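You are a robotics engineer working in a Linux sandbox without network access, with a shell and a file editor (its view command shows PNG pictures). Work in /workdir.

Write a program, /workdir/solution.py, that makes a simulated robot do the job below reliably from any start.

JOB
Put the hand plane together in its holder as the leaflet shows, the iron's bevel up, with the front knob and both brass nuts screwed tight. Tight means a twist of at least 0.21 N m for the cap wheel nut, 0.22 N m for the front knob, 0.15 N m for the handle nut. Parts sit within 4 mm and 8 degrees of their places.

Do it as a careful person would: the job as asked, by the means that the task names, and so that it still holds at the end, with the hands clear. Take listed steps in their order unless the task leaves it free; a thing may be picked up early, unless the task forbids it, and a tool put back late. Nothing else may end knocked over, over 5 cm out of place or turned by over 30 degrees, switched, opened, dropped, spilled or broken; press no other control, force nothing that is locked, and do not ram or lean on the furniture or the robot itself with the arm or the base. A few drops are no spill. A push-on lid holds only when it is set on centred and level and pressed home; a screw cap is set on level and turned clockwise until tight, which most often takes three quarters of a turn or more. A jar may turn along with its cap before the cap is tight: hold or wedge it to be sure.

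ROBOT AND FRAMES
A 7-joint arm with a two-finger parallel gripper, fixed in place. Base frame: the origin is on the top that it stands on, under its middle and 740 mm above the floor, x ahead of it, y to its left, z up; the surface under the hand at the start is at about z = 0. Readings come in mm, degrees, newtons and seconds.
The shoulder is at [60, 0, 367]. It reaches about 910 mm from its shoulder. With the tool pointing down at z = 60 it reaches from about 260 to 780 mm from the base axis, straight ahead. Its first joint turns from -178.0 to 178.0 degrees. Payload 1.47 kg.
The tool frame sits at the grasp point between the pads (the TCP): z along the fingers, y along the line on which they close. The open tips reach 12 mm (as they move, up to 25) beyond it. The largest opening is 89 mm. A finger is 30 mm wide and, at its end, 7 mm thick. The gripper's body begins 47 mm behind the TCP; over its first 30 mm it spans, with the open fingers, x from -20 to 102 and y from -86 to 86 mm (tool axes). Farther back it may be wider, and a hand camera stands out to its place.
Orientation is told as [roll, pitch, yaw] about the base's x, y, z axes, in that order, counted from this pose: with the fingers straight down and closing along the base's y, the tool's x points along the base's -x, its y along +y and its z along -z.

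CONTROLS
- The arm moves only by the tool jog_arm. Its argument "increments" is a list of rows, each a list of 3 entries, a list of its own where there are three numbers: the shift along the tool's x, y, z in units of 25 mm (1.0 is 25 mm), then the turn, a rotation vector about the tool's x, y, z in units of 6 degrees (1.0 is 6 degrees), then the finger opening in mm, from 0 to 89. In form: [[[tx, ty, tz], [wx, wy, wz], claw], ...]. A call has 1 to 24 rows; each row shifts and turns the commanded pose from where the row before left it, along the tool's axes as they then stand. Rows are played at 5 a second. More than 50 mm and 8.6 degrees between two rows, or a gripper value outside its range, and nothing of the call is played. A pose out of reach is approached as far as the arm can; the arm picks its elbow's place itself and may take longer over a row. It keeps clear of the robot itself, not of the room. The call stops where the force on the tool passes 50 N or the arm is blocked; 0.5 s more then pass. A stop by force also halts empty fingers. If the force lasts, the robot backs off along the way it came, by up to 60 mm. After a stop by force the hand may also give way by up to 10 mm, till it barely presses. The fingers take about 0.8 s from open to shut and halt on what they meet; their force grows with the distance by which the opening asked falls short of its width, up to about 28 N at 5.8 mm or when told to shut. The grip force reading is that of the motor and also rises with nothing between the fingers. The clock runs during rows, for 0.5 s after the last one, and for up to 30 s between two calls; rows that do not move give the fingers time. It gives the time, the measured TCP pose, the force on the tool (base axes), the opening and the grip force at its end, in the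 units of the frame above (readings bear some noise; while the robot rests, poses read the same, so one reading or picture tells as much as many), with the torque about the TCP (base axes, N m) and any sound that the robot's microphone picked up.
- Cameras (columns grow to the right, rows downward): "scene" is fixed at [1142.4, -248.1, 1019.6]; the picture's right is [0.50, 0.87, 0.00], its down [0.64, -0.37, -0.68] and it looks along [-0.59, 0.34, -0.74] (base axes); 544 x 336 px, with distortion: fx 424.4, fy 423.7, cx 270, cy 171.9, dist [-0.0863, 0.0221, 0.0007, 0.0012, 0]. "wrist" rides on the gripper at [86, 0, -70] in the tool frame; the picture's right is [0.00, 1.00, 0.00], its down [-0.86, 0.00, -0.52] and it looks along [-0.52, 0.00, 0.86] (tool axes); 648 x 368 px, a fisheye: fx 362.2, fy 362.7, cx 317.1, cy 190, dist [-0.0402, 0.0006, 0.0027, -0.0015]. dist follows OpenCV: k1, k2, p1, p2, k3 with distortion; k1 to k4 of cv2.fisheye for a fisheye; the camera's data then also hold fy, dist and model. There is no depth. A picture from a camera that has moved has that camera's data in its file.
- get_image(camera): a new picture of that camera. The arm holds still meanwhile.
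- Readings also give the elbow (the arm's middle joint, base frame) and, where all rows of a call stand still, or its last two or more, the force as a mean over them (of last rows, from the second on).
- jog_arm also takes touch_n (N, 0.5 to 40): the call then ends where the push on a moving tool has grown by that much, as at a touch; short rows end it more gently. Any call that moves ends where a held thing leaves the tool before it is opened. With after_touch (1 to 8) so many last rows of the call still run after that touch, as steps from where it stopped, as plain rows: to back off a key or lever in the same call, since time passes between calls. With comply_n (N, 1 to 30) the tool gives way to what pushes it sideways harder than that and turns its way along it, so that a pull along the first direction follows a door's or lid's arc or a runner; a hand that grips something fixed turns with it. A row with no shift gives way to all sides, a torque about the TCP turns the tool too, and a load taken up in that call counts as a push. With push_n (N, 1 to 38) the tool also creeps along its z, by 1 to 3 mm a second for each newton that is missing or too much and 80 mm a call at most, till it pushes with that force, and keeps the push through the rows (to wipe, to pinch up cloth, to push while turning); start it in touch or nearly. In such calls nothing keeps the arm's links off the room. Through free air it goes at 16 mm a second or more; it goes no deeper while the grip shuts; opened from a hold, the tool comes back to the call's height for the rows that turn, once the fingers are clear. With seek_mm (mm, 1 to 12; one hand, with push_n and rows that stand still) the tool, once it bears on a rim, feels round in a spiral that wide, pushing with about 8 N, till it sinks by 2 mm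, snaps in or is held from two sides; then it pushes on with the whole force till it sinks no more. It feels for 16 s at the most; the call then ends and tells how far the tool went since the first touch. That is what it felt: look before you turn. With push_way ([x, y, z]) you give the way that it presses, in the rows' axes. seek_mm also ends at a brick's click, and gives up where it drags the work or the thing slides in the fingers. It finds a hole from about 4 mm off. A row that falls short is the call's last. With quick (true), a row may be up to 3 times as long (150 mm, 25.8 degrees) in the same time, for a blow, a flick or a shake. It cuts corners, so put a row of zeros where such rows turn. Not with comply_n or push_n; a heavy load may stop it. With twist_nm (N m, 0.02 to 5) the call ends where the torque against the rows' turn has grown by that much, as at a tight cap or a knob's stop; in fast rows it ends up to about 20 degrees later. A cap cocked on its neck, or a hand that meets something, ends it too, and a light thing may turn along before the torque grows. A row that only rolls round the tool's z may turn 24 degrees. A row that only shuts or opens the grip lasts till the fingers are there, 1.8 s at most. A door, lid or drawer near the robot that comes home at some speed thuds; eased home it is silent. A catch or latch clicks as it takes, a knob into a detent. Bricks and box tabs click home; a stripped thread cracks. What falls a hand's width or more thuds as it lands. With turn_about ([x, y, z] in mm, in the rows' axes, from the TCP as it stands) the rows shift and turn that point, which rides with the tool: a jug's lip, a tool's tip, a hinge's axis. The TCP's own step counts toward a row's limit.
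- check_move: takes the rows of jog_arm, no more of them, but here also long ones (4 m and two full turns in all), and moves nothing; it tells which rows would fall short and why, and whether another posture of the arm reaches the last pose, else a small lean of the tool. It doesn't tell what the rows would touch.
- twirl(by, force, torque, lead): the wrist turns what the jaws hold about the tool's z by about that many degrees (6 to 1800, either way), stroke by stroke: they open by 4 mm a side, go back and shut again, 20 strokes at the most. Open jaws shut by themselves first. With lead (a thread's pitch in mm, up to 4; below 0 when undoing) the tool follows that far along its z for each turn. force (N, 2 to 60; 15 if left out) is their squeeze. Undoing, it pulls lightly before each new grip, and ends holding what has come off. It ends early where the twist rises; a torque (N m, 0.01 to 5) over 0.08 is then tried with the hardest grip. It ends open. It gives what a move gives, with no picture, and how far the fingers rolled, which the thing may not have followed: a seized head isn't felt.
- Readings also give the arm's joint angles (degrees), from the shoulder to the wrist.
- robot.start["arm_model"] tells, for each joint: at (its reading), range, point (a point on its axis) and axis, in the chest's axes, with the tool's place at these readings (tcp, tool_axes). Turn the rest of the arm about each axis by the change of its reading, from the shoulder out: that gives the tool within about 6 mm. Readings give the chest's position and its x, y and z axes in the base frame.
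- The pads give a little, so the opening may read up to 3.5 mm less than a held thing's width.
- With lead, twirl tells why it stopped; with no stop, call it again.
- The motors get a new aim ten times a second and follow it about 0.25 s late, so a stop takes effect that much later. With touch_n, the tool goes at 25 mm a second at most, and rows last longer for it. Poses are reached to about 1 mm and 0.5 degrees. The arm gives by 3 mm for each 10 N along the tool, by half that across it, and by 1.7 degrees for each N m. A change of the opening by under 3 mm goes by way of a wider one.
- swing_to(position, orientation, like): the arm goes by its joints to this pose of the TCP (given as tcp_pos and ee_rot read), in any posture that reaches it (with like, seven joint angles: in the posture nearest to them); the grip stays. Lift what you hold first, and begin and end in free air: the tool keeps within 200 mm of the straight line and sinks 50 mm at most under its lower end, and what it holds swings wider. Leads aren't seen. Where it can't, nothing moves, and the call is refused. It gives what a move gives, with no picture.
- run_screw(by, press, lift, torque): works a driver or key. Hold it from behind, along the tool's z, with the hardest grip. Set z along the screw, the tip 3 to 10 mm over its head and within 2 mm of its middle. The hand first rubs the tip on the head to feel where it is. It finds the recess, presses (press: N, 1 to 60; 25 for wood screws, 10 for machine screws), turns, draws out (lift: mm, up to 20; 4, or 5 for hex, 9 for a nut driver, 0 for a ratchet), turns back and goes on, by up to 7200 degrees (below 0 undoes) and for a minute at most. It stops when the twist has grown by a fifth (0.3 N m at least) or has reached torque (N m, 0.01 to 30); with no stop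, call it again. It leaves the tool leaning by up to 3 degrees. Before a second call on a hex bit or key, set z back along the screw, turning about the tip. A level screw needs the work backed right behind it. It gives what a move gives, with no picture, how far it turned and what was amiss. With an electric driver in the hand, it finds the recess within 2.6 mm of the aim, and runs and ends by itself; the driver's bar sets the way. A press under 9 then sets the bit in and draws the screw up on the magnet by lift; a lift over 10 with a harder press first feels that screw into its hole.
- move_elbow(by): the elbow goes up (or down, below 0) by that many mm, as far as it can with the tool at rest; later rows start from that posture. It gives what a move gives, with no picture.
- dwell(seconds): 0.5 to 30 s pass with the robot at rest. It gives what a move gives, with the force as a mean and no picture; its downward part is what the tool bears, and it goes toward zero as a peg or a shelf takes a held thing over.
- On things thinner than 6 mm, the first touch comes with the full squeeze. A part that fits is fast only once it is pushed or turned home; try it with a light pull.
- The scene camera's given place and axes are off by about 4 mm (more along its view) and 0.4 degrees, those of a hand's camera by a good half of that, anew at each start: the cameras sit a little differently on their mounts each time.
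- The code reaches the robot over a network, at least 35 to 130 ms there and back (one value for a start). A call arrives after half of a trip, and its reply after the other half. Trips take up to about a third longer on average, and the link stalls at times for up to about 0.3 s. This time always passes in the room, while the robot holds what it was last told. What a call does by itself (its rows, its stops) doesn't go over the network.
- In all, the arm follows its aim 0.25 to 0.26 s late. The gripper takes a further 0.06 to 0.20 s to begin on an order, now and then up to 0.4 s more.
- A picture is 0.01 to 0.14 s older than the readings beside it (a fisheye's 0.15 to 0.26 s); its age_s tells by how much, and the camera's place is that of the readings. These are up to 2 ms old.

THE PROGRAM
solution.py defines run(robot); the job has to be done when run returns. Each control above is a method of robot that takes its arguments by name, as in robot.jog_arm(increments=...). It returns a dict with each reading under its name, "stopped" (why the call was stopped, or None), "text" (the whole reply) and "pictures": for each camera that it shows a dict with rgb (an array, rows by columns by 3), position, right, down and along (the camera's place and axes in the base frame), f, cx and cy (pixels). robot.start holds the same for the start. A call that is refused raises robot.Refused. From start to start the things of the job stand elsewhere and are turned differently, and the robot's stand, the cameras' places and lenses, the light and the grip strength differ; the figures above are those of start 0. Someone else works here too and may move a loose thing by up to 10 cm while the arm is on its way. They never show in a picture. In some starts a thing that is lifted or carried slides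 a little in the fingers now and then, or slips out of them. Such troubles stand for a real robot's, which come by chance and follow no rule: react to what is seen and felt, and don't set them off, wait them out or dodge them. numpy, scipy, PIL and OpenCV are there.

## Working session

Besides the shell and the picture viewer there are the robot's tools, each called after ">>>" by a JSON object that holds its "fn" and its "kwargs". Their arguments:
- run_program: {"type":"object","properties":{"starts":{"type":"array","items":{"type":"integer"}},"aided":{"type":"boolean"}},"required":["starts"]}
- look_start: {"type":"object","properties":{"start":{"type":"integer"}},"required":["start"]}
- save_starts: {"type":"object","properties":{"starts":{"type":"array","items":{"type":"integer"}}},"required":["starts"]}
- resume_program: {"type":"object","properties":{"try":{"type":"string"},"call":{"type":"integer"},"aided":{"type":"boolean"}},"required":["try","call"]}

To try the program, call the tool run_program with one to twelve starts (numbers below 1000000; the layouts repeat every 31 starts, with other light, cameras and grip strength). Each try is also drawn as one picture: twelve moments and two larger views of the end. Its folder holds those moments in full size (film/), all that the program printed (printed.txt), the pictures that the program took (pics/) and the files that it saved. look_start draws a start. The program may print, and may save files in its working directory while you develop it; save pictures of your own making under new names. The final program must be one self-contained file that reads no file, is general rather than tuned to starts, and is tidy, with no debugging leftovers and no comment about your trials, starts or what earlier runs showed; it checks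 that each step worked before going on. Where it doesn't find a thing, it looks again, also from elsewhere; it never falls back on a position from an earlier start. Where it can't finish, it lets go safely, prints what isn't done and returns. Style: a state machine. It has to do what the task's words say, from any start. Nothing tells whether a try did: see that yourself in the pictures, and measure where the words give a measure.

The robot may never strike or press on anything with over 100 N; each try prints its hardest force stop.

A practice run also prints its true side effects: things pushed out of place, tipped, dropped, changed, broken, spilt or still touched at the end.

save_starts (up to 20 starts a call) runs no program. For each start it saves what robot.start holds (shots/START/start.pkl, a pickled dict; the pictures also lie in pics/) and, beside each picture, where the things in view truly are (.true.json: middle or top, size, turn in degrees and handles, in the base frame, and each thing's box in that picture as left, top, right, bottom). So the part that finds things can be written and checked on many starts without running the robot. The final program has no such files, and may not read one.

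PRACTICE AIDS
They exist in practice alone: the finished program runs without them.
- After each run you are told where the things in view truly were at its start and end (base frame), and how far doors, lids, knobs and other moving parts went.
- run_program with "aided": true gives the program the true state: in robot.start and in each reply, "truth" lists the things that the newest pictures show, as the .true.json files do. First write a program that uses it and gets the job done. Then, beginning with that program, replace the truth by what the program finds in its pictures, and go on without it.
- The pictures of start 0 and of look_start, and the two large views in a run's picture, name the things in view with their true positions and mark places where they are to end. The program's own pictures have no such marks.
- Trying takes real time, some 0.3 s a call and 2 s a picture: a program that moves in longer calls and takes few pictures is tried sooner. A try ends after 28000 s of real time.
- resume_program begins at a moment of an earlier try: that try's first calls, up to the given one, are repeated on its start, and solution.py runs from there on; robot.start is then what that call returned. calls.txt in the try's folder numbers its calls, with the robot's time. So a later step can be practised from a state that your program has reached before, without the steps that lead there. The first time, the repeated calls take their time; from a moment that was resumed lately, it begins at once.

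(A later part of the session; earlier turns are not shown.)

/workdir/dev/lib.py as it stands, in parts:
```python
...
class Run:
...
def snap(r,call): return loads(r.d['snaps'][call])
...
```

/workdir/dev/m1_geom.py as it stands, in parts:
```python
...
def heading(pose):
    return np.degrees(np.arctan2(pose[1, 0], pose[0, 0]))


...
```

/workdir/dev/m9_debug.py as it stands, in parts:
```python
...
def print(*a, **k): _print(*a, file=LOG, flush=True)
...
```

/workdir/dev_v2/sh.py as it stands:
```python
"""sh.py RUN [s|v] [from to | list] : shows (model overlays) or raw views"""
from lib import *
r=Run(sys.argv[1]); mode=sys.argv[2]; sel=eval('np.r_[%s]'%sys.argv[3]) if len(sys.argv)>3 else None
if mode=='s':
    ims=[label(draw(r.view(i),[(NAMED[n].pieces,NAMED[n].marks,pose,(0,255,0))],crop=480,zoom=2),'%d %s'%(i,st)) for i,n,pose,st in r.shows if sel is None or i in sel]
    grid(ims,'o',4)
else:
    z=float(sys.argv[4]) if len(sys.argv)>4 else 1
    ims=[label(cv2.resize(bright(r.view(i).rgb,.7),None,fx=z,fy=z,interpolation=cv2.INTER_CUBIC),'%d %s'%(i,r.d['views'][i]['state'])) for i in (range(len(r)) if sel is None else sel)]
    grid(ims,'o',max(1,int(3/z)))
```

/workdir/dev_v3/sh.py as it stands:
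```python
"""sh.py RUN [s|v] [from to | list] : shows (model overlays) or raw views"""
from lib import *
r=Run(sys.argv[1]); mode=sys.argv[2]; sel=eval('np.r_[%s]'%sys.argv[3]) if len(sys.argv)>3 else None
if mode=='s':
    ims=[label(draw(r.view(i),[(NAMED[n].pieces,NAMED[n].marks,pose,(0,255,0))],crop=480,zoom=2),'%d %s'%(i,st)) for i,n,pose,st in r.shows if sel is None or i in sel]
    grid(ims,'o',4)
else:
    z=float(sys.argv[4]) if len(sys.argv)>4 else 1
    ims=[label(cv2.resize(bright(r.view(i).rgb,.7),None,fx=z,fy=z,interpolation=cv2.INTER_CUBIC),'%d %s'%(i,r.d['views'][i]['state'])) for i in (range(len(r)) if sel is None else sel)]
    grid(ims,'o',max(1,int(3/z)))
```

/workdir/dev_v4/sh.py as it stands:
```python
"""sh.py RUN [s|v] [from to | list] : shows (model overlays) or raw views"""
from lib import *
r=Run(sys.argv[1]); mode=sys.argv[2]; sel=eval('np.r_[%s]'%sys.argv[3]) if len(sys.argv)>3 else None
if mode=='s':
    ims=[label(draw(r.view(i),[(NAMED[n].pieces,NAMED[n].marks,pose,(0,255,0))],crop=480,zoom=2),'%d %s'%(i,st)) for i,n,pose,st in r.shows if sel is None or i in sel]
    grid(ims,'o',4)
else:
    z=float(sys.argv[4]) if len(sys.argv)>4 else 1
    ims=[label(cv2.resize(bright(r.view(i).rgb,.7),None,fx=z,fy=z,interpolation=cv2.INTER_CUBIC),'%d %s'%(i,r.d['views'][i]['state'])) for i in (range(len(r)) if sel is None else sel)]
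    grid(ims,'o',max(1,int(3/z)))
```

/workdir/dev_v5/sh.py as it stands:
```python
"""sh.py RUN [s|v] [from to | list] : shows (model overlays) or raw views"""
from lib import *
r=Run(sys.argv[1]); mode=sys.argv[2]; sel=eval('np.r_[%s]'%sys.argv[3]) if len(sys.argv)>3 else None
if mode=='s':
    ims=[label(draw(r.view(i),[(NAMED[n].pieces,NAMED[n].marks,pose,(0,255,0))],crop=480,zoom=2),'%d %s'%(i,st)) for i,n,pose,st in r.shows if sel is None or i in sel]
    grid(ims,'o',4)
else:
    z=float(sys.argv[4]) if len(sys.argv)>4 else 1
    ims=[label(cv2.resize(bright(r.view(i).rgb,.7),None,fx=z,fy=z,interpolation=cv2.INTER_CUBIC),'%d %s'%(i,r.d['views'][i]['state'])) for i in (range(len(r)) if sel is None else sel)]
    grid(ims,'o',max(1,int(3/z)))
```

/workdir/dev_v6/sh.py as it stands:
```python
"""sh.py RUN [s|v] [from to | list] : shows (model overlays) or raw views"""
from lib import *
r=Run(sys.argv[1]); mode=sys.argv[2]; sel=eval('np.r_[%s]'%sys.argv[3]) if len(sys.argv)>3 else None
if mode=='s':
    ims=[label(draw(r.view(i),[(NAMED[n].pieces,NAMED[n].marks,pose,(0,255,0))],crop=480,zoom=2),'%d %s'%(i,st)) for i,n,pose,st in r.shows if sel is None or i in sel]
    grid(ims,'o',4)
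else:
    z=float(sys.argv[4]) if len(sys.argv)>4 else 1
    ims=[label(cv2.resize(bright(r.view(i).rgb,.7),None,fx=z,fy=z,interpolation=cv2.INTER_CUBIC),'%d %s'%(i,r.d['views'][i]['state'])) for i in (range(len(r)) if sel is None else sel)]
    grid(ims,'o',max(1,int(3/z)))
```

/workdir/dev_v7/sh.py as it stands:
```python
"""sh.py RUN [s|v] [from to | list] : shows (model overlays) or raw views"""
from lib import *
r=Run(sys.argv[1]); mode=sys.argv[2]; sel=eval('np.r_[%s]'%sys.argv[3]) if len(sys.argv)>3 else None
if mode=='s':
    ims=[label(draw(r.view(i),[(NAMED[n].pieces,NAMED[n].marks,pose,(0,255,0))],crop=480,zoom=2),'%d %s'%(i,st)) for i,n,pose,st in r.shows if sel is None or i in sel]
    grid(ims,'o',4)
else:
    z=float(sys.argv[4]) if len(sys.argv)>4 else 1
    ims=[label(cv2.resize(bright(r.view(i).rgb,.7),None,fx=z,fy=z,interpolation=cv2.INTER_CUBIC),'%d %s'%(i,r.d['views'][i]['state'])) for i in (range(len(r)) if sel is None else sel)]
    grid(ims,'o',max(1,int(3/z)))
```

```bash
cd /workdir; cat dev/m2_parts.py; cat dev/m9_debug.py
```

```text
# ---------------------------------------------------------------- the things

def ring(centre, radius, axis=2, n=32):
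    a = np.linspace(0, 2 * np.pi, n, endpoint=False)
    flat = np.c_[radius * np.cos(a), radius * np.sin(a), np.zeros(n)]
    return np.roll(flat, axis + 1, axis=1) + centre


def lathe(profile, x=0.0):
    return np.vstack([ring((x, 0, z), r) for r, z in profile])


def prism(outline, half_width):
    return np.array([(x, y, z) for x, z in outline for y in (-half_width, half_width)], float)


def block(low, high):
    return np.array(list(itertools.product(*zip(low, high))), float)


def oval(front, rear, half_width, z, power=3.0):
    """A level section between an ellipse and a rectangle."""
    unit = ring((0, 0, 0), 1.0)[:, :2]
    unit = np.sign(unit) * np.abs(unit) ** (2 / power)
    return np.c_[(front + rear) / 2 + unit[:, 0] * (rear - front) / 2, unit[:, 1] * half_width,
                 np.full(len(unit), z)]


def loft(sections):
    return [np.vstack([oval(*a), oval(*b)]) for a, b in zip(sections, sections[1:])]


def mirrored(pieces, axes=(1,)):
    for axis in axes:
        pieces = pieces + [piece * (1 - 2 * np.eye(3)[axis]) for piece in pieces]
    return pieces


def tip_reach(opening):
    """How far the fingertips reach beyond the TCP."""
    return float(np.interp(opening, [0, 20, 35, 50, 70, 89], [24.8, 25.2, 24.5, 23.0, 19.0, 12.4]))


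class Grasp:
    """A way to hold a part: the fingertips' pose in the part's frame, and the width between them."""

    def __init__(self, tips, width, cost=0.0, play=15):
        self.width, self.cost, self.opening = width, cost, min(width + play, 89)
        self.tool = tips @ DOWN @ frame((0, 0, -tip_reach(width)))


class Pinch:
    """A place where the pads can squeeze a part: `across` two faces, or `around` a round section."""

    def __init__(self, centre, width, across=None, around=None, cost=0.0):
        self.centre, self.width, self.across, self.around, self.cost = centre, width, across, around, cost

    def directions(self, pose):
        """The lines along which the fingers may close, for the part at this pose."""
        if self.around is None:
            return [pose[:3, :3] @ self.across / norm(self.across)]
        axis = pose[:3, :3] @ self.around
        level = np.cross(axis, (1e-6, 0, 1))
        return [apply(twist(np.r_[0, 0, 0, axis * turn]), level / norm(level)) for turn in range(0, 180, 30)]


class Solid:
    """A thing made of convex pieces."""

    def __init__(self, pieces):
        self.pieces, points = pieces, np.vstack(pieces)
        self.corners = points[ConvexHull(points).vertices]
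        self.low, self.high = points.min(0), points.max(0)
        self.middle, self.size = (self.low + self.high) / 2, norm(self.high - self.low)
        self.bounds = [(piece.min(0), piece.max(0), np.unique(ConvexHull(piece).equations.round(4), axis=0))
                       for piece in pieces]

    def distance(self, pose, points):
        """Each point's distance from the thing at a pose; below zero inside it."""
        local = apply(inv(pose), points)
        out = box_distance(local, self.low, self.high)
        near = local[out < 60]
        if len(near):
            out[out < 60] = np.min(
                [np.maximum(box_distance(near, low, high), (near @ faces[:, :3].T + faces[:, 3]).max(1))
                 for low, high, faces in self.bounds], 0)
        return out


class Thing(Solid):
    """A loose thing, with the colours of its materials and its marks (circles on it)."""

    def __init__(self, name, colours, pieces, marks=()):
        super().__init__(pieces)
        self.name, self.colours, self.marks, self.round = name, colours, marks, False
        self.skin = skin_of(pieces)
        self.cloud = thin_out(self.skin, 150)

    def looks_like(self, other):
        return any(colour in other.colours for colour in self.colours)


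class Part(Thing):
    """A part of the plane, with its seat in the plane's frame.

    `nose` is the x of the hole or head that goes in first, `rims` are the heights over the seat
    at which the part may catch. It is fitted with one of `grasps`; where none of them will do,
    it is taken at one of `pinches` and first stood in a better place.
    """

    def __init__(self, name, colours, pieces, marks, seat, nose, rims, grasps, pinches, torque=None):
        super().__init__(name, colours, pieces, marks)
        self.seat, self.nose, self.rims = seat, np.array([nose, 0, 0]), rims
        self.grasps, self.pinches, self.torque = grasps, pinches, torque
        self.round = torque is not None


def skin_of(pieces, count=4000):
    """Points strewn evenly over convex pieces."""
    chance = np.random.default_rng(0)
    faces = np.vstack([piece[ConvexHull(piece).simplices] for piece in pieces])
    areas = norm(np.cross(faces[:, 1] - faces[:, 0], faces[:, 2] - faces[:, 0]))
    return np.einsum("nk,nkd->nd", chance.dirichlet([1] * 3, count), chance.choice(faces, count, p=areas / areas.sum()))


def thin_out(points, count):
    """So many of the points, as far apart as may be."""
    chosen, gaps = [], norm(points - points.mean(0))
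    for _ in range(count):
        chosen.append(points[gaps.argmax()])
        gaps = np.minimum(gaps, norm(points - chosen[-1]))
    return np.array(chosen)


def bore(x, radius, height):
    return [ring((x, 0, z), radius) for z in (0, height)]


def all_round(height, width):
    return [Grasp(frame((0, 0, height), yaw), width) for yaw in range(0, 360, 30)]


def on_bed(hole_x, lift):
    """The seat of a part that lies `lift` above the bed with its hole over the cap stud."""
    return frame((CAP_STUD, 0, BED_Z), pitch=-BED_SLOPE) @ frame(
        (lift * np.tan(np.radians(BED_SLOPE)) - hole_x, 0, lift))


BED_SLOPE, BED_Z = 12.0, 18.9
FRONT_PIN, FRONT_STUD, CAP_STUD, POCKET, REAR_PIN, ROD = -126.0, -105.0, -32.2, 2.8, 79.6, 106.0
ROD_TOP, BOSS_Z, REST_HEIGHT = 127.0, 18.0, 14.0
SCREWS = np.array([(-105, -40.7, 14.2), (-105, 40.7, 14.2), (105, -40.7, 14.2), (105, 40.7, 14.2),
                   (-155.9, 0, 14.2), (155.9, 0, 14.2)])
THREAD_LENGTH, THREAD_PITCH = 6.1, 1.0
X, Y, Z = np.eye(3)
STEEL, PINE, BRASS, ROSEWOOD, RED = (0.3, -0.02), (0.35, -0.12), (0.31, -0.28), (0.68, -0.27), (1.0, -0.09)

ADJUSTER = Part(
    "depth adjuster", [STEEL, BRASS],
    [lathe([(6.8, 0), (6.8, 11)], -26.4), lathe([(2, 11), (2, 20.5)], -26.4),
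     np.vstack([ring((x, 0, 9), 2.5, 0) for x in (-21, 15.2)]),
     np.vstack([ring((x, 0, 9), 9, 0) for x in (15.2, 33)])],
    bore(-26.4, 6.8, 11), frame((POCKET + 26.4, 0, 12)), -26.4, (15.5, 12),
    [Grasp(frame((23, 0, 5.0), 0, -14), 18), Grasp(frame((23, 0, 5.8), 180, 18), 18, cost=1)],
    [Pinch((24, 0, 9), 18, around=X), Pinch((-26.4, 0, 6), 13.6, around=Z, cost=3),
     Pinch((0, 0, 7), 66.2, X, cost=2)])
IRON = Part(
    "plane iron", [STEEL],
    [prism([(-53, 0), (53, 0), (53, 4.8), (-46.5, 4.8)], 25.5)],
    bore(-18.5, 4.25, 4.8) + bore(16.3, 3.75, 4.8), on_bed(-18.5, 0), -18.5, (30.5, 7),
    [Grasp(frame((48, 0, -0.8)), 51), Grasp(frame((48, 0, -0.8), 0, 8), 51, cost=0.5)],
    [Pinch((x, 0, 2.4), 51, Y, cost=abs(x) / 30) for x in (-38, -20, 0, 20, 40)])
CAP = Part(
    "lever cap", [RED],
    [prism([(-36.4, 0), (9.2, 0), (11.4, 9.1), (-22.4, 16.3)], 21.8),
     prism([(5.2, 10.9), (10.3, 18.7), (21, 22.7), (33.8, 21), (36.5, 17), (32.6, 12.5), (27.9, 10.4), (7, 10)], 11.7)],
    [apply(frame((-11.5, 0, 13.9), pitch=BED_SLOPE), ring((0, 0, 0), 3.85)), ring((-14.5, 0, 0), 3.85)],
    on_bed(-14.5, 4.8), -14.5, (25.5,),
    [Grasp(frame((25, 0, 10.5), 0, 6), 24), Grasp(frame((25, 0, 11.5), 180, 8), 24, cost=1)],
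    [Pinch((-10, 0, 7), 43.6, Y), Pinch((27, 0, 17), 23.4, Y, cost=1),
     Pinch((-17, 0, 7.5), 15.8, (0.1, 0, 1), cost=2)])
WHEEL_NUT = Part(
    "cap wheel nut", [BRASS],
    [lathe([(6.7, 0), (6.7, 17.4)]), lathe([(14.5, 17.4), (14.5, 27.8)])],
    bore(0, 3.1, 27.8) + [ring((0, 0, z), 14.2) for z in (17.4, 27.8)], frame((CAP_STUD, 0, 38.7)), 0, (10,),
    all_round(18.5, 30), [Pinch((0, 0, 22.6), 29, around=Z), Pinch((0, 0, 13.9), 27.8, Z, cost=3)], torque=0.21)
LEVER = Part(
    "mouth lever", [BRASS],
    [block((-23.8, -10.8, 0), (23.2, 10.8, 2.7)), block((-23.8, -10.8, 0), (-18.5, 10.8, 19.3))],
    bore(-9, 2.8, 2.7) + bore(12, 3.7, 2.7), frame((FRONT_STUD - 12, 0, BOSS_Z)), 12, (16, 6.5),
    [Grasp(frame((-14, 0, 1.3), 180), 22), Grasp(frame((-14, 0, 1.3)), 22, cost=0.5)],
    [Pinch((-21, 0, 10), 21.6, Y), Pinch((-21.2, 0, 13), 5.3, X, cost=1), Pinch((0, 0, 1.4), 21.6, Y, cost=1),
     Pinch((-0.3, 0, 1.4), 47, X, cost=2), Pinch((8, 0, 1.4), 2.7, Z, cost=3)])
KNOB = Part(
    "front knob", [ROSEWOOD],
    [lathe([(12.9, 0), (12.9, 3.4), (9.5, 12)]), lathe([(9.5, 12), (10.1, 17)]),
     lathe([(10.1, 17), (13.6, 22), (17.1, 28), (18.5, 33), (19, 38), (18.2, 43), (16.5, 47), (14.1, 50.5),
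            (4.9, 53.1)])],
    [ring((0, 0, 53.1), 4.9), ring((0, 0, 0), 12.6)], frame((FRONT_STUD, 0, BOSS_Z + 3)), 0, (13,),
    all_round(25, 38), [Pinch((0, 0, 37), 38, around=Z)], torque=0.22)
HANDLE = Part(
    "plane handle", [ROSEWOOD],
    loft([(-33.7, 33.7, 11.8, 0, 5), (-33.9, 33.4, 11.8, 9, 5), (-29.5, 28.8, 11.1, 13, 4), (-13.3, 25.3, 11.7, 19, 3),
          (-13.3, 24, 11.6, 30, 3), (-14.6, 21.7, 11.8, 43, 3), (-20.9, 15.3, 11.8, 67, 3), (-23.2, 13.2, 11.9, 78, 3),
          (-23.9, 18.2, 11.8, 88, 3), (-22.1, 34, 11.5, 97, 3), (-18.2, 32.3, 9.2, 100, 3)]),
    bore(0, 3.4, 99.9), frame((ROD, 0, BOSS_Z)), 0, (108.5, 10),
    [Grasp(frame((-3, 0, 66)), 24), Grasp(frame((-3, 0, 66), 180), 24, cost=0.5)],
    [Pinch((-4, 0, 76), 23.7, Y), Pinch((0, 0, 55), 23.7, Y, cost=0.5), Pinch((0.4, 0, 55), 35.3, (1, 0, 0.26), cost=3),
     Pinch((5.6, 0, 94), 56.6, X, cost=2), Pinch((0, 0, 5), 67.3, X, cost=4)])
HANDLE_NUT = Part(
    "handle nut", [BRASS],
    [lathe([(10.15, 0), (10.15, 14), (9.7, 14.4)])],
    bore(0, 3.15, 14.4) + bore(0, 9.7, 14.4), frame((ROD, 0, BOSS_Z + 100)), 0, (8.5,),
    all_round(3.5, 21), [Pinch((0, 0, 7.2), 20.3, around=Z), Pinch((0, 0, 7.2), 14.4, Z, cost=3)], torque=0.15)
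# The handle nut looks the same either way up, but takes the thread one way only.
NUT_REVERSED = frame((0, 0, 14.4), roll=180)
IRON_REVERSED = frame((0, 0, 4.8), roll=180)
PARTS = [ADJUSTER, IRON, CAP, WHEEL_NUT, LEVER, KNOB, HANDLE, HANDLE_NUT]

LEAFLET_WIDTH, LEAFLET_DEPTH, LEAFLET_HEIGHT, LEAFLET_LEAN = 420.0, 193.0, 265.0, 27.0
BACK_WALL, SIDE_WALLS, BENCH_FRONT = 320.0, 630.0, -490.0
SHOULDER = np.array([60.0, 0.0, 367.0])

PLANE = Solid(
    [block((-167, -53, 0), (167, 53, 6)), block((-145, -31, 6), (145, 31, 12)),
     block((-143, -16, 12), (-86, 16, BOSS_Z)), block((70, -14, 12), (143, 14, BOSS_Z)),
     prism([(-66, 11), (17, 11), (17, 29.3), (-66, 12)], 27), lathe([(4, 12), (4, ROD_TOP)], ROD)]
    + [lathe([(3, 12), (3, top)], x)
       for x, top in ((FRONT_PIN, 24.5), (FRONT_STUD, 34), (CAP_STUD, 49), (REAR_PIN, 28))]
    + mirrored([block((81, 31, 6), (129, 50, 14.2)), block((143, 0, 6), (166, 31, 15))], (0, 1))
    + mirrored([block((-145, 27, 6), (145, 31, 20)),
                prism([(-92, 20), (-55, 41), (-25, 44), (2, 37), (31, 20)], 2) + (0, 29, 0)]))
IRON_REST = Thing("iron's rest", [PINE], [block((-39.5, -17.5, 0), (39.5, 17.5, 3.5))]
                  + mirrored([block((26, -17.5, 3.5), (35, 17.5, REST_HEIGHT))], (0,)))
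STAND = [block((-135, -130, 66), (135, 210, 100)), lathe([(112, 0), (112, 66)]),
         lathe([(66, 100), (66, 420)], SHOULDER[0])]
LEAFLET = [np.array([(x, y, z) for x in (-LEAFLET_WIDTH / 2, LEAFLET_WIDTH / 2)
                     for y, z in ((0, 0), (LEAFLET_DEPTH, 0), (135, LEAFLET_HEIGHT))])]




# ================================================================ DEV ONLY
import pickle, io, base64, traceback, time, zlib
np.set_printoptions(suppress=True, precision=2, linewidth=200)
DBG = dict(calls=0, t=0, views=[], shows=[], truth={}, snaps={}, state='', dropped={}, exams=[])
_print = print
LOG = open('log.txt', 'w')
def print(*a, **k): _print(*a, file=LOG, flush=True)
def note(*a):
    if not a: return
    print('  ', *[('%.2f' % x if isinstance(x, (float, np.floating)) else x) for x in a])
def show(view, part, pose):
    DBG['shows'].append((getattr(view, 'index', -1), part.name, pose, DBG['state']))
def brief(o):
    skip = ('joint angles', 'elbow', 'chest', 'contact_force', 'grip_force', 'joints allow')
    return ' | '.join(l for l in o['text'].split('\n') if not l.startswith(skip))[:600]
class Spy:
    def __init__(s, r): s.r = r; s.start = r.start; s.Refused = r.Refused
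    def __getattr__(s, n):
        def f(**k):
            DBG['calls'] += 1
            if n == 'twirl' and FAST:
                k['by'] = 100 if k['by'] > 100 else 6
                o = s.r.twirl(**k); o['stopped'] = 'twist (skipped)'; return o
            o = getattr(s.r, n)(**k)
            DBG['t'] = o.get('t', DBG['t'])
            for t in o.get('truth') or []: DBG['truth'][t['name']] = t
            if n in ('twirl',) or 'push_n' in k or 'twist_nm' in k or 'sound' in o['text'] or 'hear' in o['text']: print('    #%d %s %s' % (DBG['calls'], n, {a: b for a, b in k.items() if a != 'increments'}), brief(o))
            elif o.get('stopped'): print('    #%d stopped' % DBG['calls'], o['stopped'][:50 if 'as was asked' in o['stopped'] else 300])
            return o
        return f
_look = Arm.look
def look(self):
    v = _look(self); v.index = len(DBG['views'])
    DBG['views'].append(dict(picture=v.lens, tool=v.tool, opening=v.opening, state=DBG['state'], call=DBG['calls'], truth=dict(DBG['truth'])))
    if DBG['truth'] and DBG.get('part') and not DBG['state'].startswith(('find_h','surv','calib')):
        t = DBG['truth'].get(DBG['part'])
        j = DBG.get('job')
        if t and j is not None and j.held is not None:
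            P = v.tool @ j.held; c = apply(P, j.part.middle)
            print('      truth-held', np.round(np.array(t['centre']) - c, 1), 'yaw %.0f tilt %s/%.0f' % (wrap(t['yaw'] - heading(P)), t['tilt'], tilt_of(P)))
        elif t and t != DBG.get('said'): print('      truth', t['name'], t['centre'], t['yaw'], t['tilt'], t['foot_top_z']); DBG['said'] = t
    return v
Arm.look = look
_OBJ = {p.name: p for p in PARTS + [IRON_REST]}
for p in PARTS:
    for i, g in enumerate(p.grasps): _OBJ['%s/%d' % (p.name, i)] = g
_OBJ.update(Hold=Hold, Grasp=Grasp)
_IDS = {id(o): k for k, o in _OBJ.items()}
class Pk(pickle.Pickler):
    def persistent_id(s, o): return _IDS.get(id(o))
class Un(pickle.Unpickler):
    def persistent_load(s, k): return _OBJ[k]
def dumps(x):
    b = io.BytesIO(); Pk(b).dump(x); return b.getvalue()
_find_pose = find_pose
def find_pose(views, world, part, spot):
    DBG['exams'].append(dumps(dict(views=[(v.index, v.before and v.before.index) for v in views], part=part, spot=spot, call=DBG['calls'], truth=DBG['truth'].get(part.name),
                                   world={k: v for k, v in vars(world).items() if k != 'chain'})))
    print('   exam', len(DBG['exams']) - 1)
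    return _find_pose(views, world, part, spot)
def snapshot(job, state):
    j = {k: v for k, v in vars(job).items() if k not in ('arm', 'world', 'robot', 'views', 'record') and not isinstance(v, View) and not callable(v)}
    DBG['snaps'][DBG['calls']] = dumps(dict(state=state.__name__, job=j, record=[v.index for v in job.record], dropped=DBG['dropped'], world={k: v for k, v in vars(job.world).items() if k != 'chain'}, chain=vars(job.world.chain),
                    arm=dict(aim=job.arm.aim, claw=job.arm.claw, mount=job.arm.mount, now={k: v for k, v in job.arm.now.items() if k not in ('pictures', 'truth')})))
_play = Arm.play
def play(self, poses, still=0, **o):
    # test of the recovery: let go of the part somewhere on the carry
    j = DBG.get('job')
    if DROP and DBG['state'].startswith('carry') and len(poses) > 1 and j.part.name not in DBG['dropped'] and (DROP_PARTS is None or PARTS.index(j.part) in DROP_PARTS):
        rng = np.random.default_rng(int(abs(j.world.holder[0, 3]) * 1000 + DBG['calls'] + SEED))
        k = min(len(poses) - 1, int(len(poses) * rng.uniform(*DROP)))
        DBG['dropped'][j.part.name] = 1
        _play(self, poses[:k]); self.claw = min(self.width + 12, 89)
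        _play(self, poses[k:k + 1], 2); self.claw = 0; _play(self, [], 3)
        print('   DROPPED at', k, 'of', len(poses), self.tool[:3, 3], 'plane', apply(inv(j.world.plane), self.tool[:3, 3]))
        self.now['stopped'] = 'test drop'; return 'test drop'
    return _play(self, poses, still, **o)
Arm.play = play
_follow = Hold.follow
def follow(self, view):
    match = _follow(self, view); j = DBG['job']
    note("hold", self.tipped, self.slid, "match", match, "width", j.arm.width, "gap", j.gap())
    show(view, j.part, view.tool @ self.pose)
    return match
Hold.follow = follow
def true_yaw(self):
    if not DBG['truth']: return None
    for cam in ('wrist', 'scene'):
        r = self.robot.r.get_image(camera=cam); DBG['calls'] += 1; a = [t['yaw'] for t in r.get('truth', []) if t['name'] == self.part.name]
        if a:
            first = [v['truth'][self.part.name]['yaw'] for v in DBG['views'] if v['state'] == 'insert ' + self.part.name and self.part.name in v['truth']]
            return 'total %.0f' % wrap(first[-1] - a[0]) if first else a[0]
Job.true_yaw = true_yaw
_firm = Job.firm_up
def firm_up(self):
    if FAST: return self.count_as_tight(0)
    note('before firm', self.true_yaw()); return _firm(self)
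Job.firm_up = firm_up
_in_seat = Job.in_seat
Job.in_seat = lambda s, pose, above=0.0: _in_seat(s, pose, THREAD_LENGTH + 1 if FAST and s.part.round else above)
_seat = Job.seat
Job.seat = property(lambda s: raised(_seat.fget(s), 5.8 * (FAST and DBG['state'].startswith('inspect') and s.part.round)))
class Halt(BaseException): pass
def watch(job):
    def wrapped(name):
        f = getattr(Job, name)
        def g(self):
            part = self.part.name if len(self.world.fitted) < 8 else '-'
            DBG['state'] = name + ' ' + part; DBG['part'] = part
            snapshot(self, g)
            print('[%d t=%.0f v%d] %s' % (DBG['calls'], DBG['t'], len(DBG['views']), DBG['state']))
            if STOP and DBG['state'].startswith(STOP) and DBG['calls'] != DBG.get('first'): raise Halt()
            try: return f(self)
            except (Trouble, self.robot.Refused) as e:
                if 'test drop' not in str(e):
                    print('   TROUBLE', DBG['state'], e); DBG['troubles'] = DBG.get('troubles', 0) + 1
                    if self.setbacks + 1 >= MAXT: raise Halt()
                raise
            except Exception:
                print(traceback.format_exc()[-1500:]); raise Halt()
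        g.__name__ = name
        setattr(Job, name, g)
    for n in STATES:
        if hasattr(Job, n): wrapped(n)
STATES = 'find_holder survey calibrate search approach pick carry insert tighten firm_up force_home release regrip put_down recover give_up inspect nudge resume size_up'.split()
def run(robot):
    spy = Spy(robot)
    for t in robot.start.get('truth') or []: DBG['truth'][t['name']] = t
    try:
        if RESUME:
            d = Un(io.BytesIO(zlib.decompress(base64.b64decode(RESUME[1])))).load(); DBG['calls'] = DBG['first'] = RESUME[0]
            spy.start = d['arm']['now']; DBG['dropped'] = d.get('dropped', {})
            Chain.__init__ = lambda s, start: vars(s).update(d['chain'])
            job = Job(spy); d['job'].pop('picks', 0); d['job'].setdefault('examined', d['state'] == 'approach'); vars(job).update(d['job']); vars(job.world).update(d['world']); vars(job.arm).update(d['arm'])
            if getattr(job.world, 'rest', None) is not None: job.world.loose[IRON_REST] = vars(job.world).pop('rest')
            for v in pickle.loads(base64.b64decode(RESUME[2])):
                v['picture']['rgb'] = cv2.imdecode(v['picture']['rgb'], 1)
                job.record.append(View(v['picture'], v['tool'], job.arm.mount, v['opening'])); job.record[-1].index = len(DBG['views']); DBG['views'].append(v)
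            first = d['state']
            if AT: DBG['calls'] = DBG['first'] = AT; job.arm.now = robot.start if 'tcp_pos' in robot.start else robot.dwell(seconds=0.5); job.arm.aim = job.arm.tool
        else:
            job = Job(spy); first = 'find_holder'
        DBG['part'] = job.part.name if len(job.world.fitted) < 8 else None
        watch(job)
        DBG['job'] = job
        if EXPERIMENT: EXPERIMENT(job)
        else: job.run(getattr(job, first))
    except Halt:
        pass
    except Exception:
        print(traceback.format_exc()[-1500:])
    print('END calls', DBG['calls'], 't', DBG['t'], 'pictures', len(DBG['views']), 'cpu %.0f' % time.process_time())
    j = DBG.get('job')
    print('FITTED', len(j.world.fitted), 'troubles', DBG.get('troubles', 0))
    L = open('log.txt').read().split('\n')
    _print(' ; '.join(l.strip()[:70] for l in L if 'TROUBLE' in l or 'Error' in l or l.startswith(('FITTED', 'END')))[-400:])
    for v in DBG['views']:
        v['picture'] = dict(v['picture'], rgb=cv2.imencode('.png', v['picture']['rgb'])[1])
    pickle.dump(dict(views=DBG['views'], shows=DBG['shows'], snaps=DBG['snaps'], exams=DBG['exams'], mount=j.arm.mount, plane=j.world.plane, holder=j.world.holder, leaflet=j.world.leaflet), open('dbg.pkl', 'wb'))
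EXPERIMENT = None
```

```bash
cd /workdir/dev; cat lib.py job.py; cat > t50.py <<'E'
from lib import *
r=Run('44.106')
for c in (9,32,37,163):
    d=snap(r,c)
    print(c,d['state'])
    for k,p in d['world']['loose'].items():
        if 'iron' in k.name: print('  ',k.name,p[:3,3].round(1),round(heading(p),1))
E
python3 t50.py
```

```text
import time,sys,pickle,glob
exec(''.join(open('/workdir/dev/'+f).read() for f in ('m1_geom.py','m2_parts.py','m3_vision.py','m4_plan.py')))
from truth import *
from cam import save,sheet,bright
np.set_printoptions(suppress=True,precision=2,linewidth=200)
BODY={12:(500,300,0),13:(530,-35,-45),16:(500,400,0),18:(450,350,0)}
def world_of(s):
    T=things(s); w=World(Chain(start(s%31)))
    if 'plane body' in T: b=T['plane body']; w.holder=w.plane=frame((*b['centre'][:2],0),b['yaw'])
    else: w.holder=w.plane=frame((*BODY[s%31][:2],0),BODY[s%31][2])
    l=T.get('leaflet'); w.leaflet=(frame((*l['centre'][:2],0),l['yaw']) if l else w.holder@frame((0,200,0)))@frame((0,-96.5,0))
    for p in PARTS: t=T[p.name]; w.loose[p]=frame((*t['centre'][:2],14 if p is IRON else 0),t['yaw'])
    w.loose[IRON_REST]=raised(w.loose[IRON],-14)
    return w
def draw(view,items,crop=None,zoom=3,g=.7):
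    im=bright(view.rgb,g); im=cv2.resize(im,None,fx=zoom,fy=zoom,interpolation=cv2.INTER_CUBIC); allp=[]
    for pieces,marks,pose,col in items:
        p,n,o=outline(view,pieces,marks,pose,view.fingers())
        if len(p)==0: continue
        px=(view.project(apply(pose,p))+.5)*zoom-.5; allp.append(px)
        for q in px: cv2.circle(im,tuple(np.round(q).astype(int)),1,col,-1)
    if crop and allp:
        c=np.vstack(allp); c=((c.min(0)+c.max(0))/2).astype(int); im=np.pad(im,((crop,crop),(crop,crop),(0,0)))[c[1]+crop//2:c[1]+crop//2+crop,c[0]+crop//2:c[0]+crop//2+crop]
    return im
NAMED={p.name:p for p in PARTS}
class Run:
    def __init__(s,n):
        n,st=(str(n).split('.')+['*'])[:2]; s.dir=glob.glob('/workdir/runs/%03d_start%s'%(int(n),st))[0]; s.d=pickle.load(open(s.dir+'/dbg.pkl','rb')); s.start=int(re.search(r'start(\d+)',s.dir).group(1))
        s.mount,s.plane,s.shows=s.d['mount'],s.d['plane'],s.d['shows']
    def view(s,i,mount=None):
        v=s.d['views'][i]; return View(dict(v['picture'],rgb=cv2.imdecode(v['picture']['rgb'],1)),v['tool'],s.mount if mount is None else mount,v['opening'])
    def __len__(s): return len(s.d['views'])
import re
def label(im,t): cv2.putText(im,t,(4,16),0,.5,(255,255,0),1); return im
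def grid(ims,name,n=4): sheet([ims[i:i+n] for i in range(0,len(ims),n)],name)
import io
def note(*a): print('  ',*a)
def loads(b):
    O={p.name:p for p in PARTS+[IRON_REST]}; O.update(Hold=Hold,Grasp=Grasp)
    class Un(pickle.Unpickler):
        def persistent_load(s,k):
            if '/' in k:
                n,i=k.split('/'); g=O[n].grasps; return g[min(int(i),len(g)-1)]
            return O[k]
    return Un(io.BytesIO(b)).load()
def snap(r,call): return loads(r.d['snaps'][call])
def world_at(r,d):
    w=World(Chain.__new__(Chain)); vars(w.chain).update(snap(r,min(r.d['snaps']))['chain']); vars(w).update(d['world'])
    if getattr(w,'rest',None) is not None: w.loose[IRON_REST]=vars(w).pop('rest')
    return w
def exam(r,k):
    e=loads(r.d['exams'][k]); views=[]
    for i,b in e['views']:
        v=r.view(i); v.index=i; v.before=None if b is None else r.view(b); views.append(v)
    return views,world_at(r,e),e['part'],e['spot'],e['truth']
from lib import *
def show(*a): pass
exec(open('/workdir/dev/m5_arm.py').read()); exec(open('/workdir/dev/m6_job.py').read())
def job_at(r,call):
    d=snap(r,call); j=Job.__new__(Job); j.arm=Arm.__new__(Arm); vars(j.arm).update(d['arm']); j.arm.control=None
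    j.world=world_at(r,d); j.begin_part(); vars(j).update(d['job']); return j
9 calibrate
   plane iron [176.6 -11.8  14. ] -48.6
   iron's rest [176.6 -11.8   0. ] -48.6
32 size_up
   plane iron [176.6 -11.8  14. ] -48.6
   iron's rest [176.6 -11.8   0. ] -48.6
37 approach
   plane iron [180.3 -11.7  14. ] -48.2
   iron's rest [176.6 -11.8   0. ] -48.6
163 search
   plane iron [180.3 -11.7  14. ] -48.2
   iron's rest [176.6 -11.8   0. ] -48.6
```

```bash
cd /workdir/dev; python3 sh.py 44.106 v 13,14,45,46,47,52 ; ls pics/o.png
```

```text
(742, 1953, 3)ls: cannot access 'pics/o.png': No such file or directory
```

```bash
cd /workdir/dev; cat sh.py | head -30; cat cam.py | grep -n "def save" -A8; ls -la /workdir/pics/o.png; for d in ../runs/*_start13 ../runs/*_start44 ../runs/*_start75; do echo $d; grep -v "hypothesis\|truth-held" $d/log.txt | grep -A12 "size_up plane iron" | cut -c1-160 | head -16; done
```

```text
"""sh.py RUN [s|v] [from to | list] : shows (model overlays) or raw views"""
from lib import *
r=Run(sys.argv[1]); mode=sys.argv[2]; sel=eval('np.r_[%s]'%sys.argv[3]) if len(sys.argv)>3 else None
if mode=='s':
    ims=[label(draw(r.view(i),[(NAMED[n].pieces,NAMED[n].marks,pose,(0,255,0))],crop=480,zoom=2),'%d %s'%(i,st)) for i,n,pose,st in r.shows if sel is None or i in sel]
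    grid(ims,'o',4)
else:
    z=float(sys.argv[4]) if len(sys.argv)>4 else 1
    ims=[label(cv2.resize(bright(r.view(i).rgb,.7),None,fx=z,fy=z,interpolation=cv2.INTER_CUBIC),'%d %s'%(i,r.d['views'][i]['state'])) for i in (range(len(r)) if sel is None else sel)]
    grid(ims,'o',max(1,int(3/z)))
28:def save(name,im): cv2.imwrite('/workdir/pics/'+name+'.png',im[...,::-1])
29-def bright(im,g=0.55): return np.clip(255*(im/255.)**g,0,255).astype(np.uint8).copy()
30-def og(P,o,ex,ey,x0,x1,y0,y1,s,st=5,g=0.55,lines=False):
31-    ex=np.array(ex,float);ey=np.array(ey,float)
32-    im=bright(ortho(P,np.array(o,float)+ex*(x0+x1)/2+ey*(y0+y1)/2,ex,ey,x1-x0,y1-y0,s)[0],g)
33-    for x in range(int(np.ceil(x0/st))*st,int(x1)+1,st):
34-        u=int(round((x-x0)*s-.5)); cv2.line(im,(u,0),(u,8),(255,0,0),1)
35-        if x%(2*st)==0: cv2.putText(im,str(x),(u-10,20),0,0.4,(255,0,0),1)
36-        for y in range(int(np.ceil(y0/st))*st,int(y1)+1,st):
-rw-r--r-- 1 agent agent 1695604 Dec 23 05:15 /workdir/pics/o.png
../runs/025_start13
../runs/032_start44
[118 t=206 v33] size_up plane iron
   stock
[118 t=206 v33] search plane iron
      truth plane iron [180.0, -12.0, 16.0] -48.0 0 [14.0, 19.0]
   examine [180.17 -17.78  10.  ]
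   exam 0
   found 0.89 34 35 36
[129 t=224 v37] resume plane iron
[129 t=224 v37] approach plane iron
   grasp False w 51 lean 20.00 cost 4.08 stood True
   stock cap wheel nut 0.90 lever cap 0.89 plane iron 0.76 plane iron 0.76- lever cap 0.56- mouth lever 0.53-
   located [180.03 -11.87] -48.14 0.80
[132 t=228 v38] pick plane iron
--
[153 t=259 v41] size_up plane iron
      truth plane iron [383.0, -325.0, 3.0] -19.0 0 [0.0, 5.0]
../runs/036_start75
[98 t=185 v31] size_up plane iron
   stock
[98 t=185 v31] search plane iron
      truth plane iron [180.0, -12.0, 16.0] -48.0 0 [14.0, 19.0]
   examine [181.91 -17.24  10.  ]
   exam 0
   found 0.75 32 33 34
[109 t=204 v35] resume plane iron
[109 t=204 v35] approach plane iron
   grasp False w 51 lean 30.00 cost 5.29 stood True
   stock cap wheel nut 0.87 lever cap 0.87 plane iron 0.77 plane iron 0.77- lever cap 0.65- mouth lever 0.53-
   located [178.32  -9.69] 131.81 0.49
[112 t=209 v36] pick plane iron
--
[135 t=244 v39] size_up plane iron
      truth plane iron [386.0, -326.0, 3.0] -48.0 0 [0.0, 5.0]
../runs/039_start75
[160 t=318 v47] size_up plane iron
   stock
[160 t=318 v47] search plane iron
      truth plane iron [180.0, -12.0, 16.0] -48.0 0 [14.0, 19.0]
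   examine [180.92 -16.48  10.  ]
   exam 2
   found 0.76 48 49 50
[171 t=337 v51] resume plane iron
[171 t=337 v51] approach plane iron
   grasp False w 51 lean 30.00 cost 5.29 stood True
   stock lever cap 0.88 cap wheel nut 0.86 plane iron 0.80 plane iron 0.78- lever cap 0.58- mouth lever 0.52-
   located [179.6  -11.61] 131.69 0.51
[174 t=342 v52] pick plane iron
--
[193 t=373 v55] size_up plane iron
      truth plane iron [384.0, -328.0, 3.0] -48.0 0 [0.0, 5.0]
../runs/041_start75
[99 t=184 v31] size_up plane iron
   stock
[99 t=184 v31] search plane iron
      truth plane iron [180.0, -12.0, 16.0] -48.0 0 [14.0, 19.0]
   examine [181.86 -14.66  10.  ]
   exam 0
   found 0.92 32 33 34
[110 t=203 v35] resume plane iron
[110 t=203 v35] approach plane iron
   grasp False w 51 lean 20.00 cost 4.08 stood True
   stock cap wheel nut 0.91 lever cap 0.89 plane iron 0.78 plane iron 0.76- lever cap 0.55- mouth lever 0.51-
   located [180.62 -12.11] -48.20 0.73
[113 t=208 v36] pick plane iron
--
[135 t=240 v39] size_up plane iron
      truth plane iron [381.0, -325.0, 3.0] -18.0 0 [0.0, 5.0]
```

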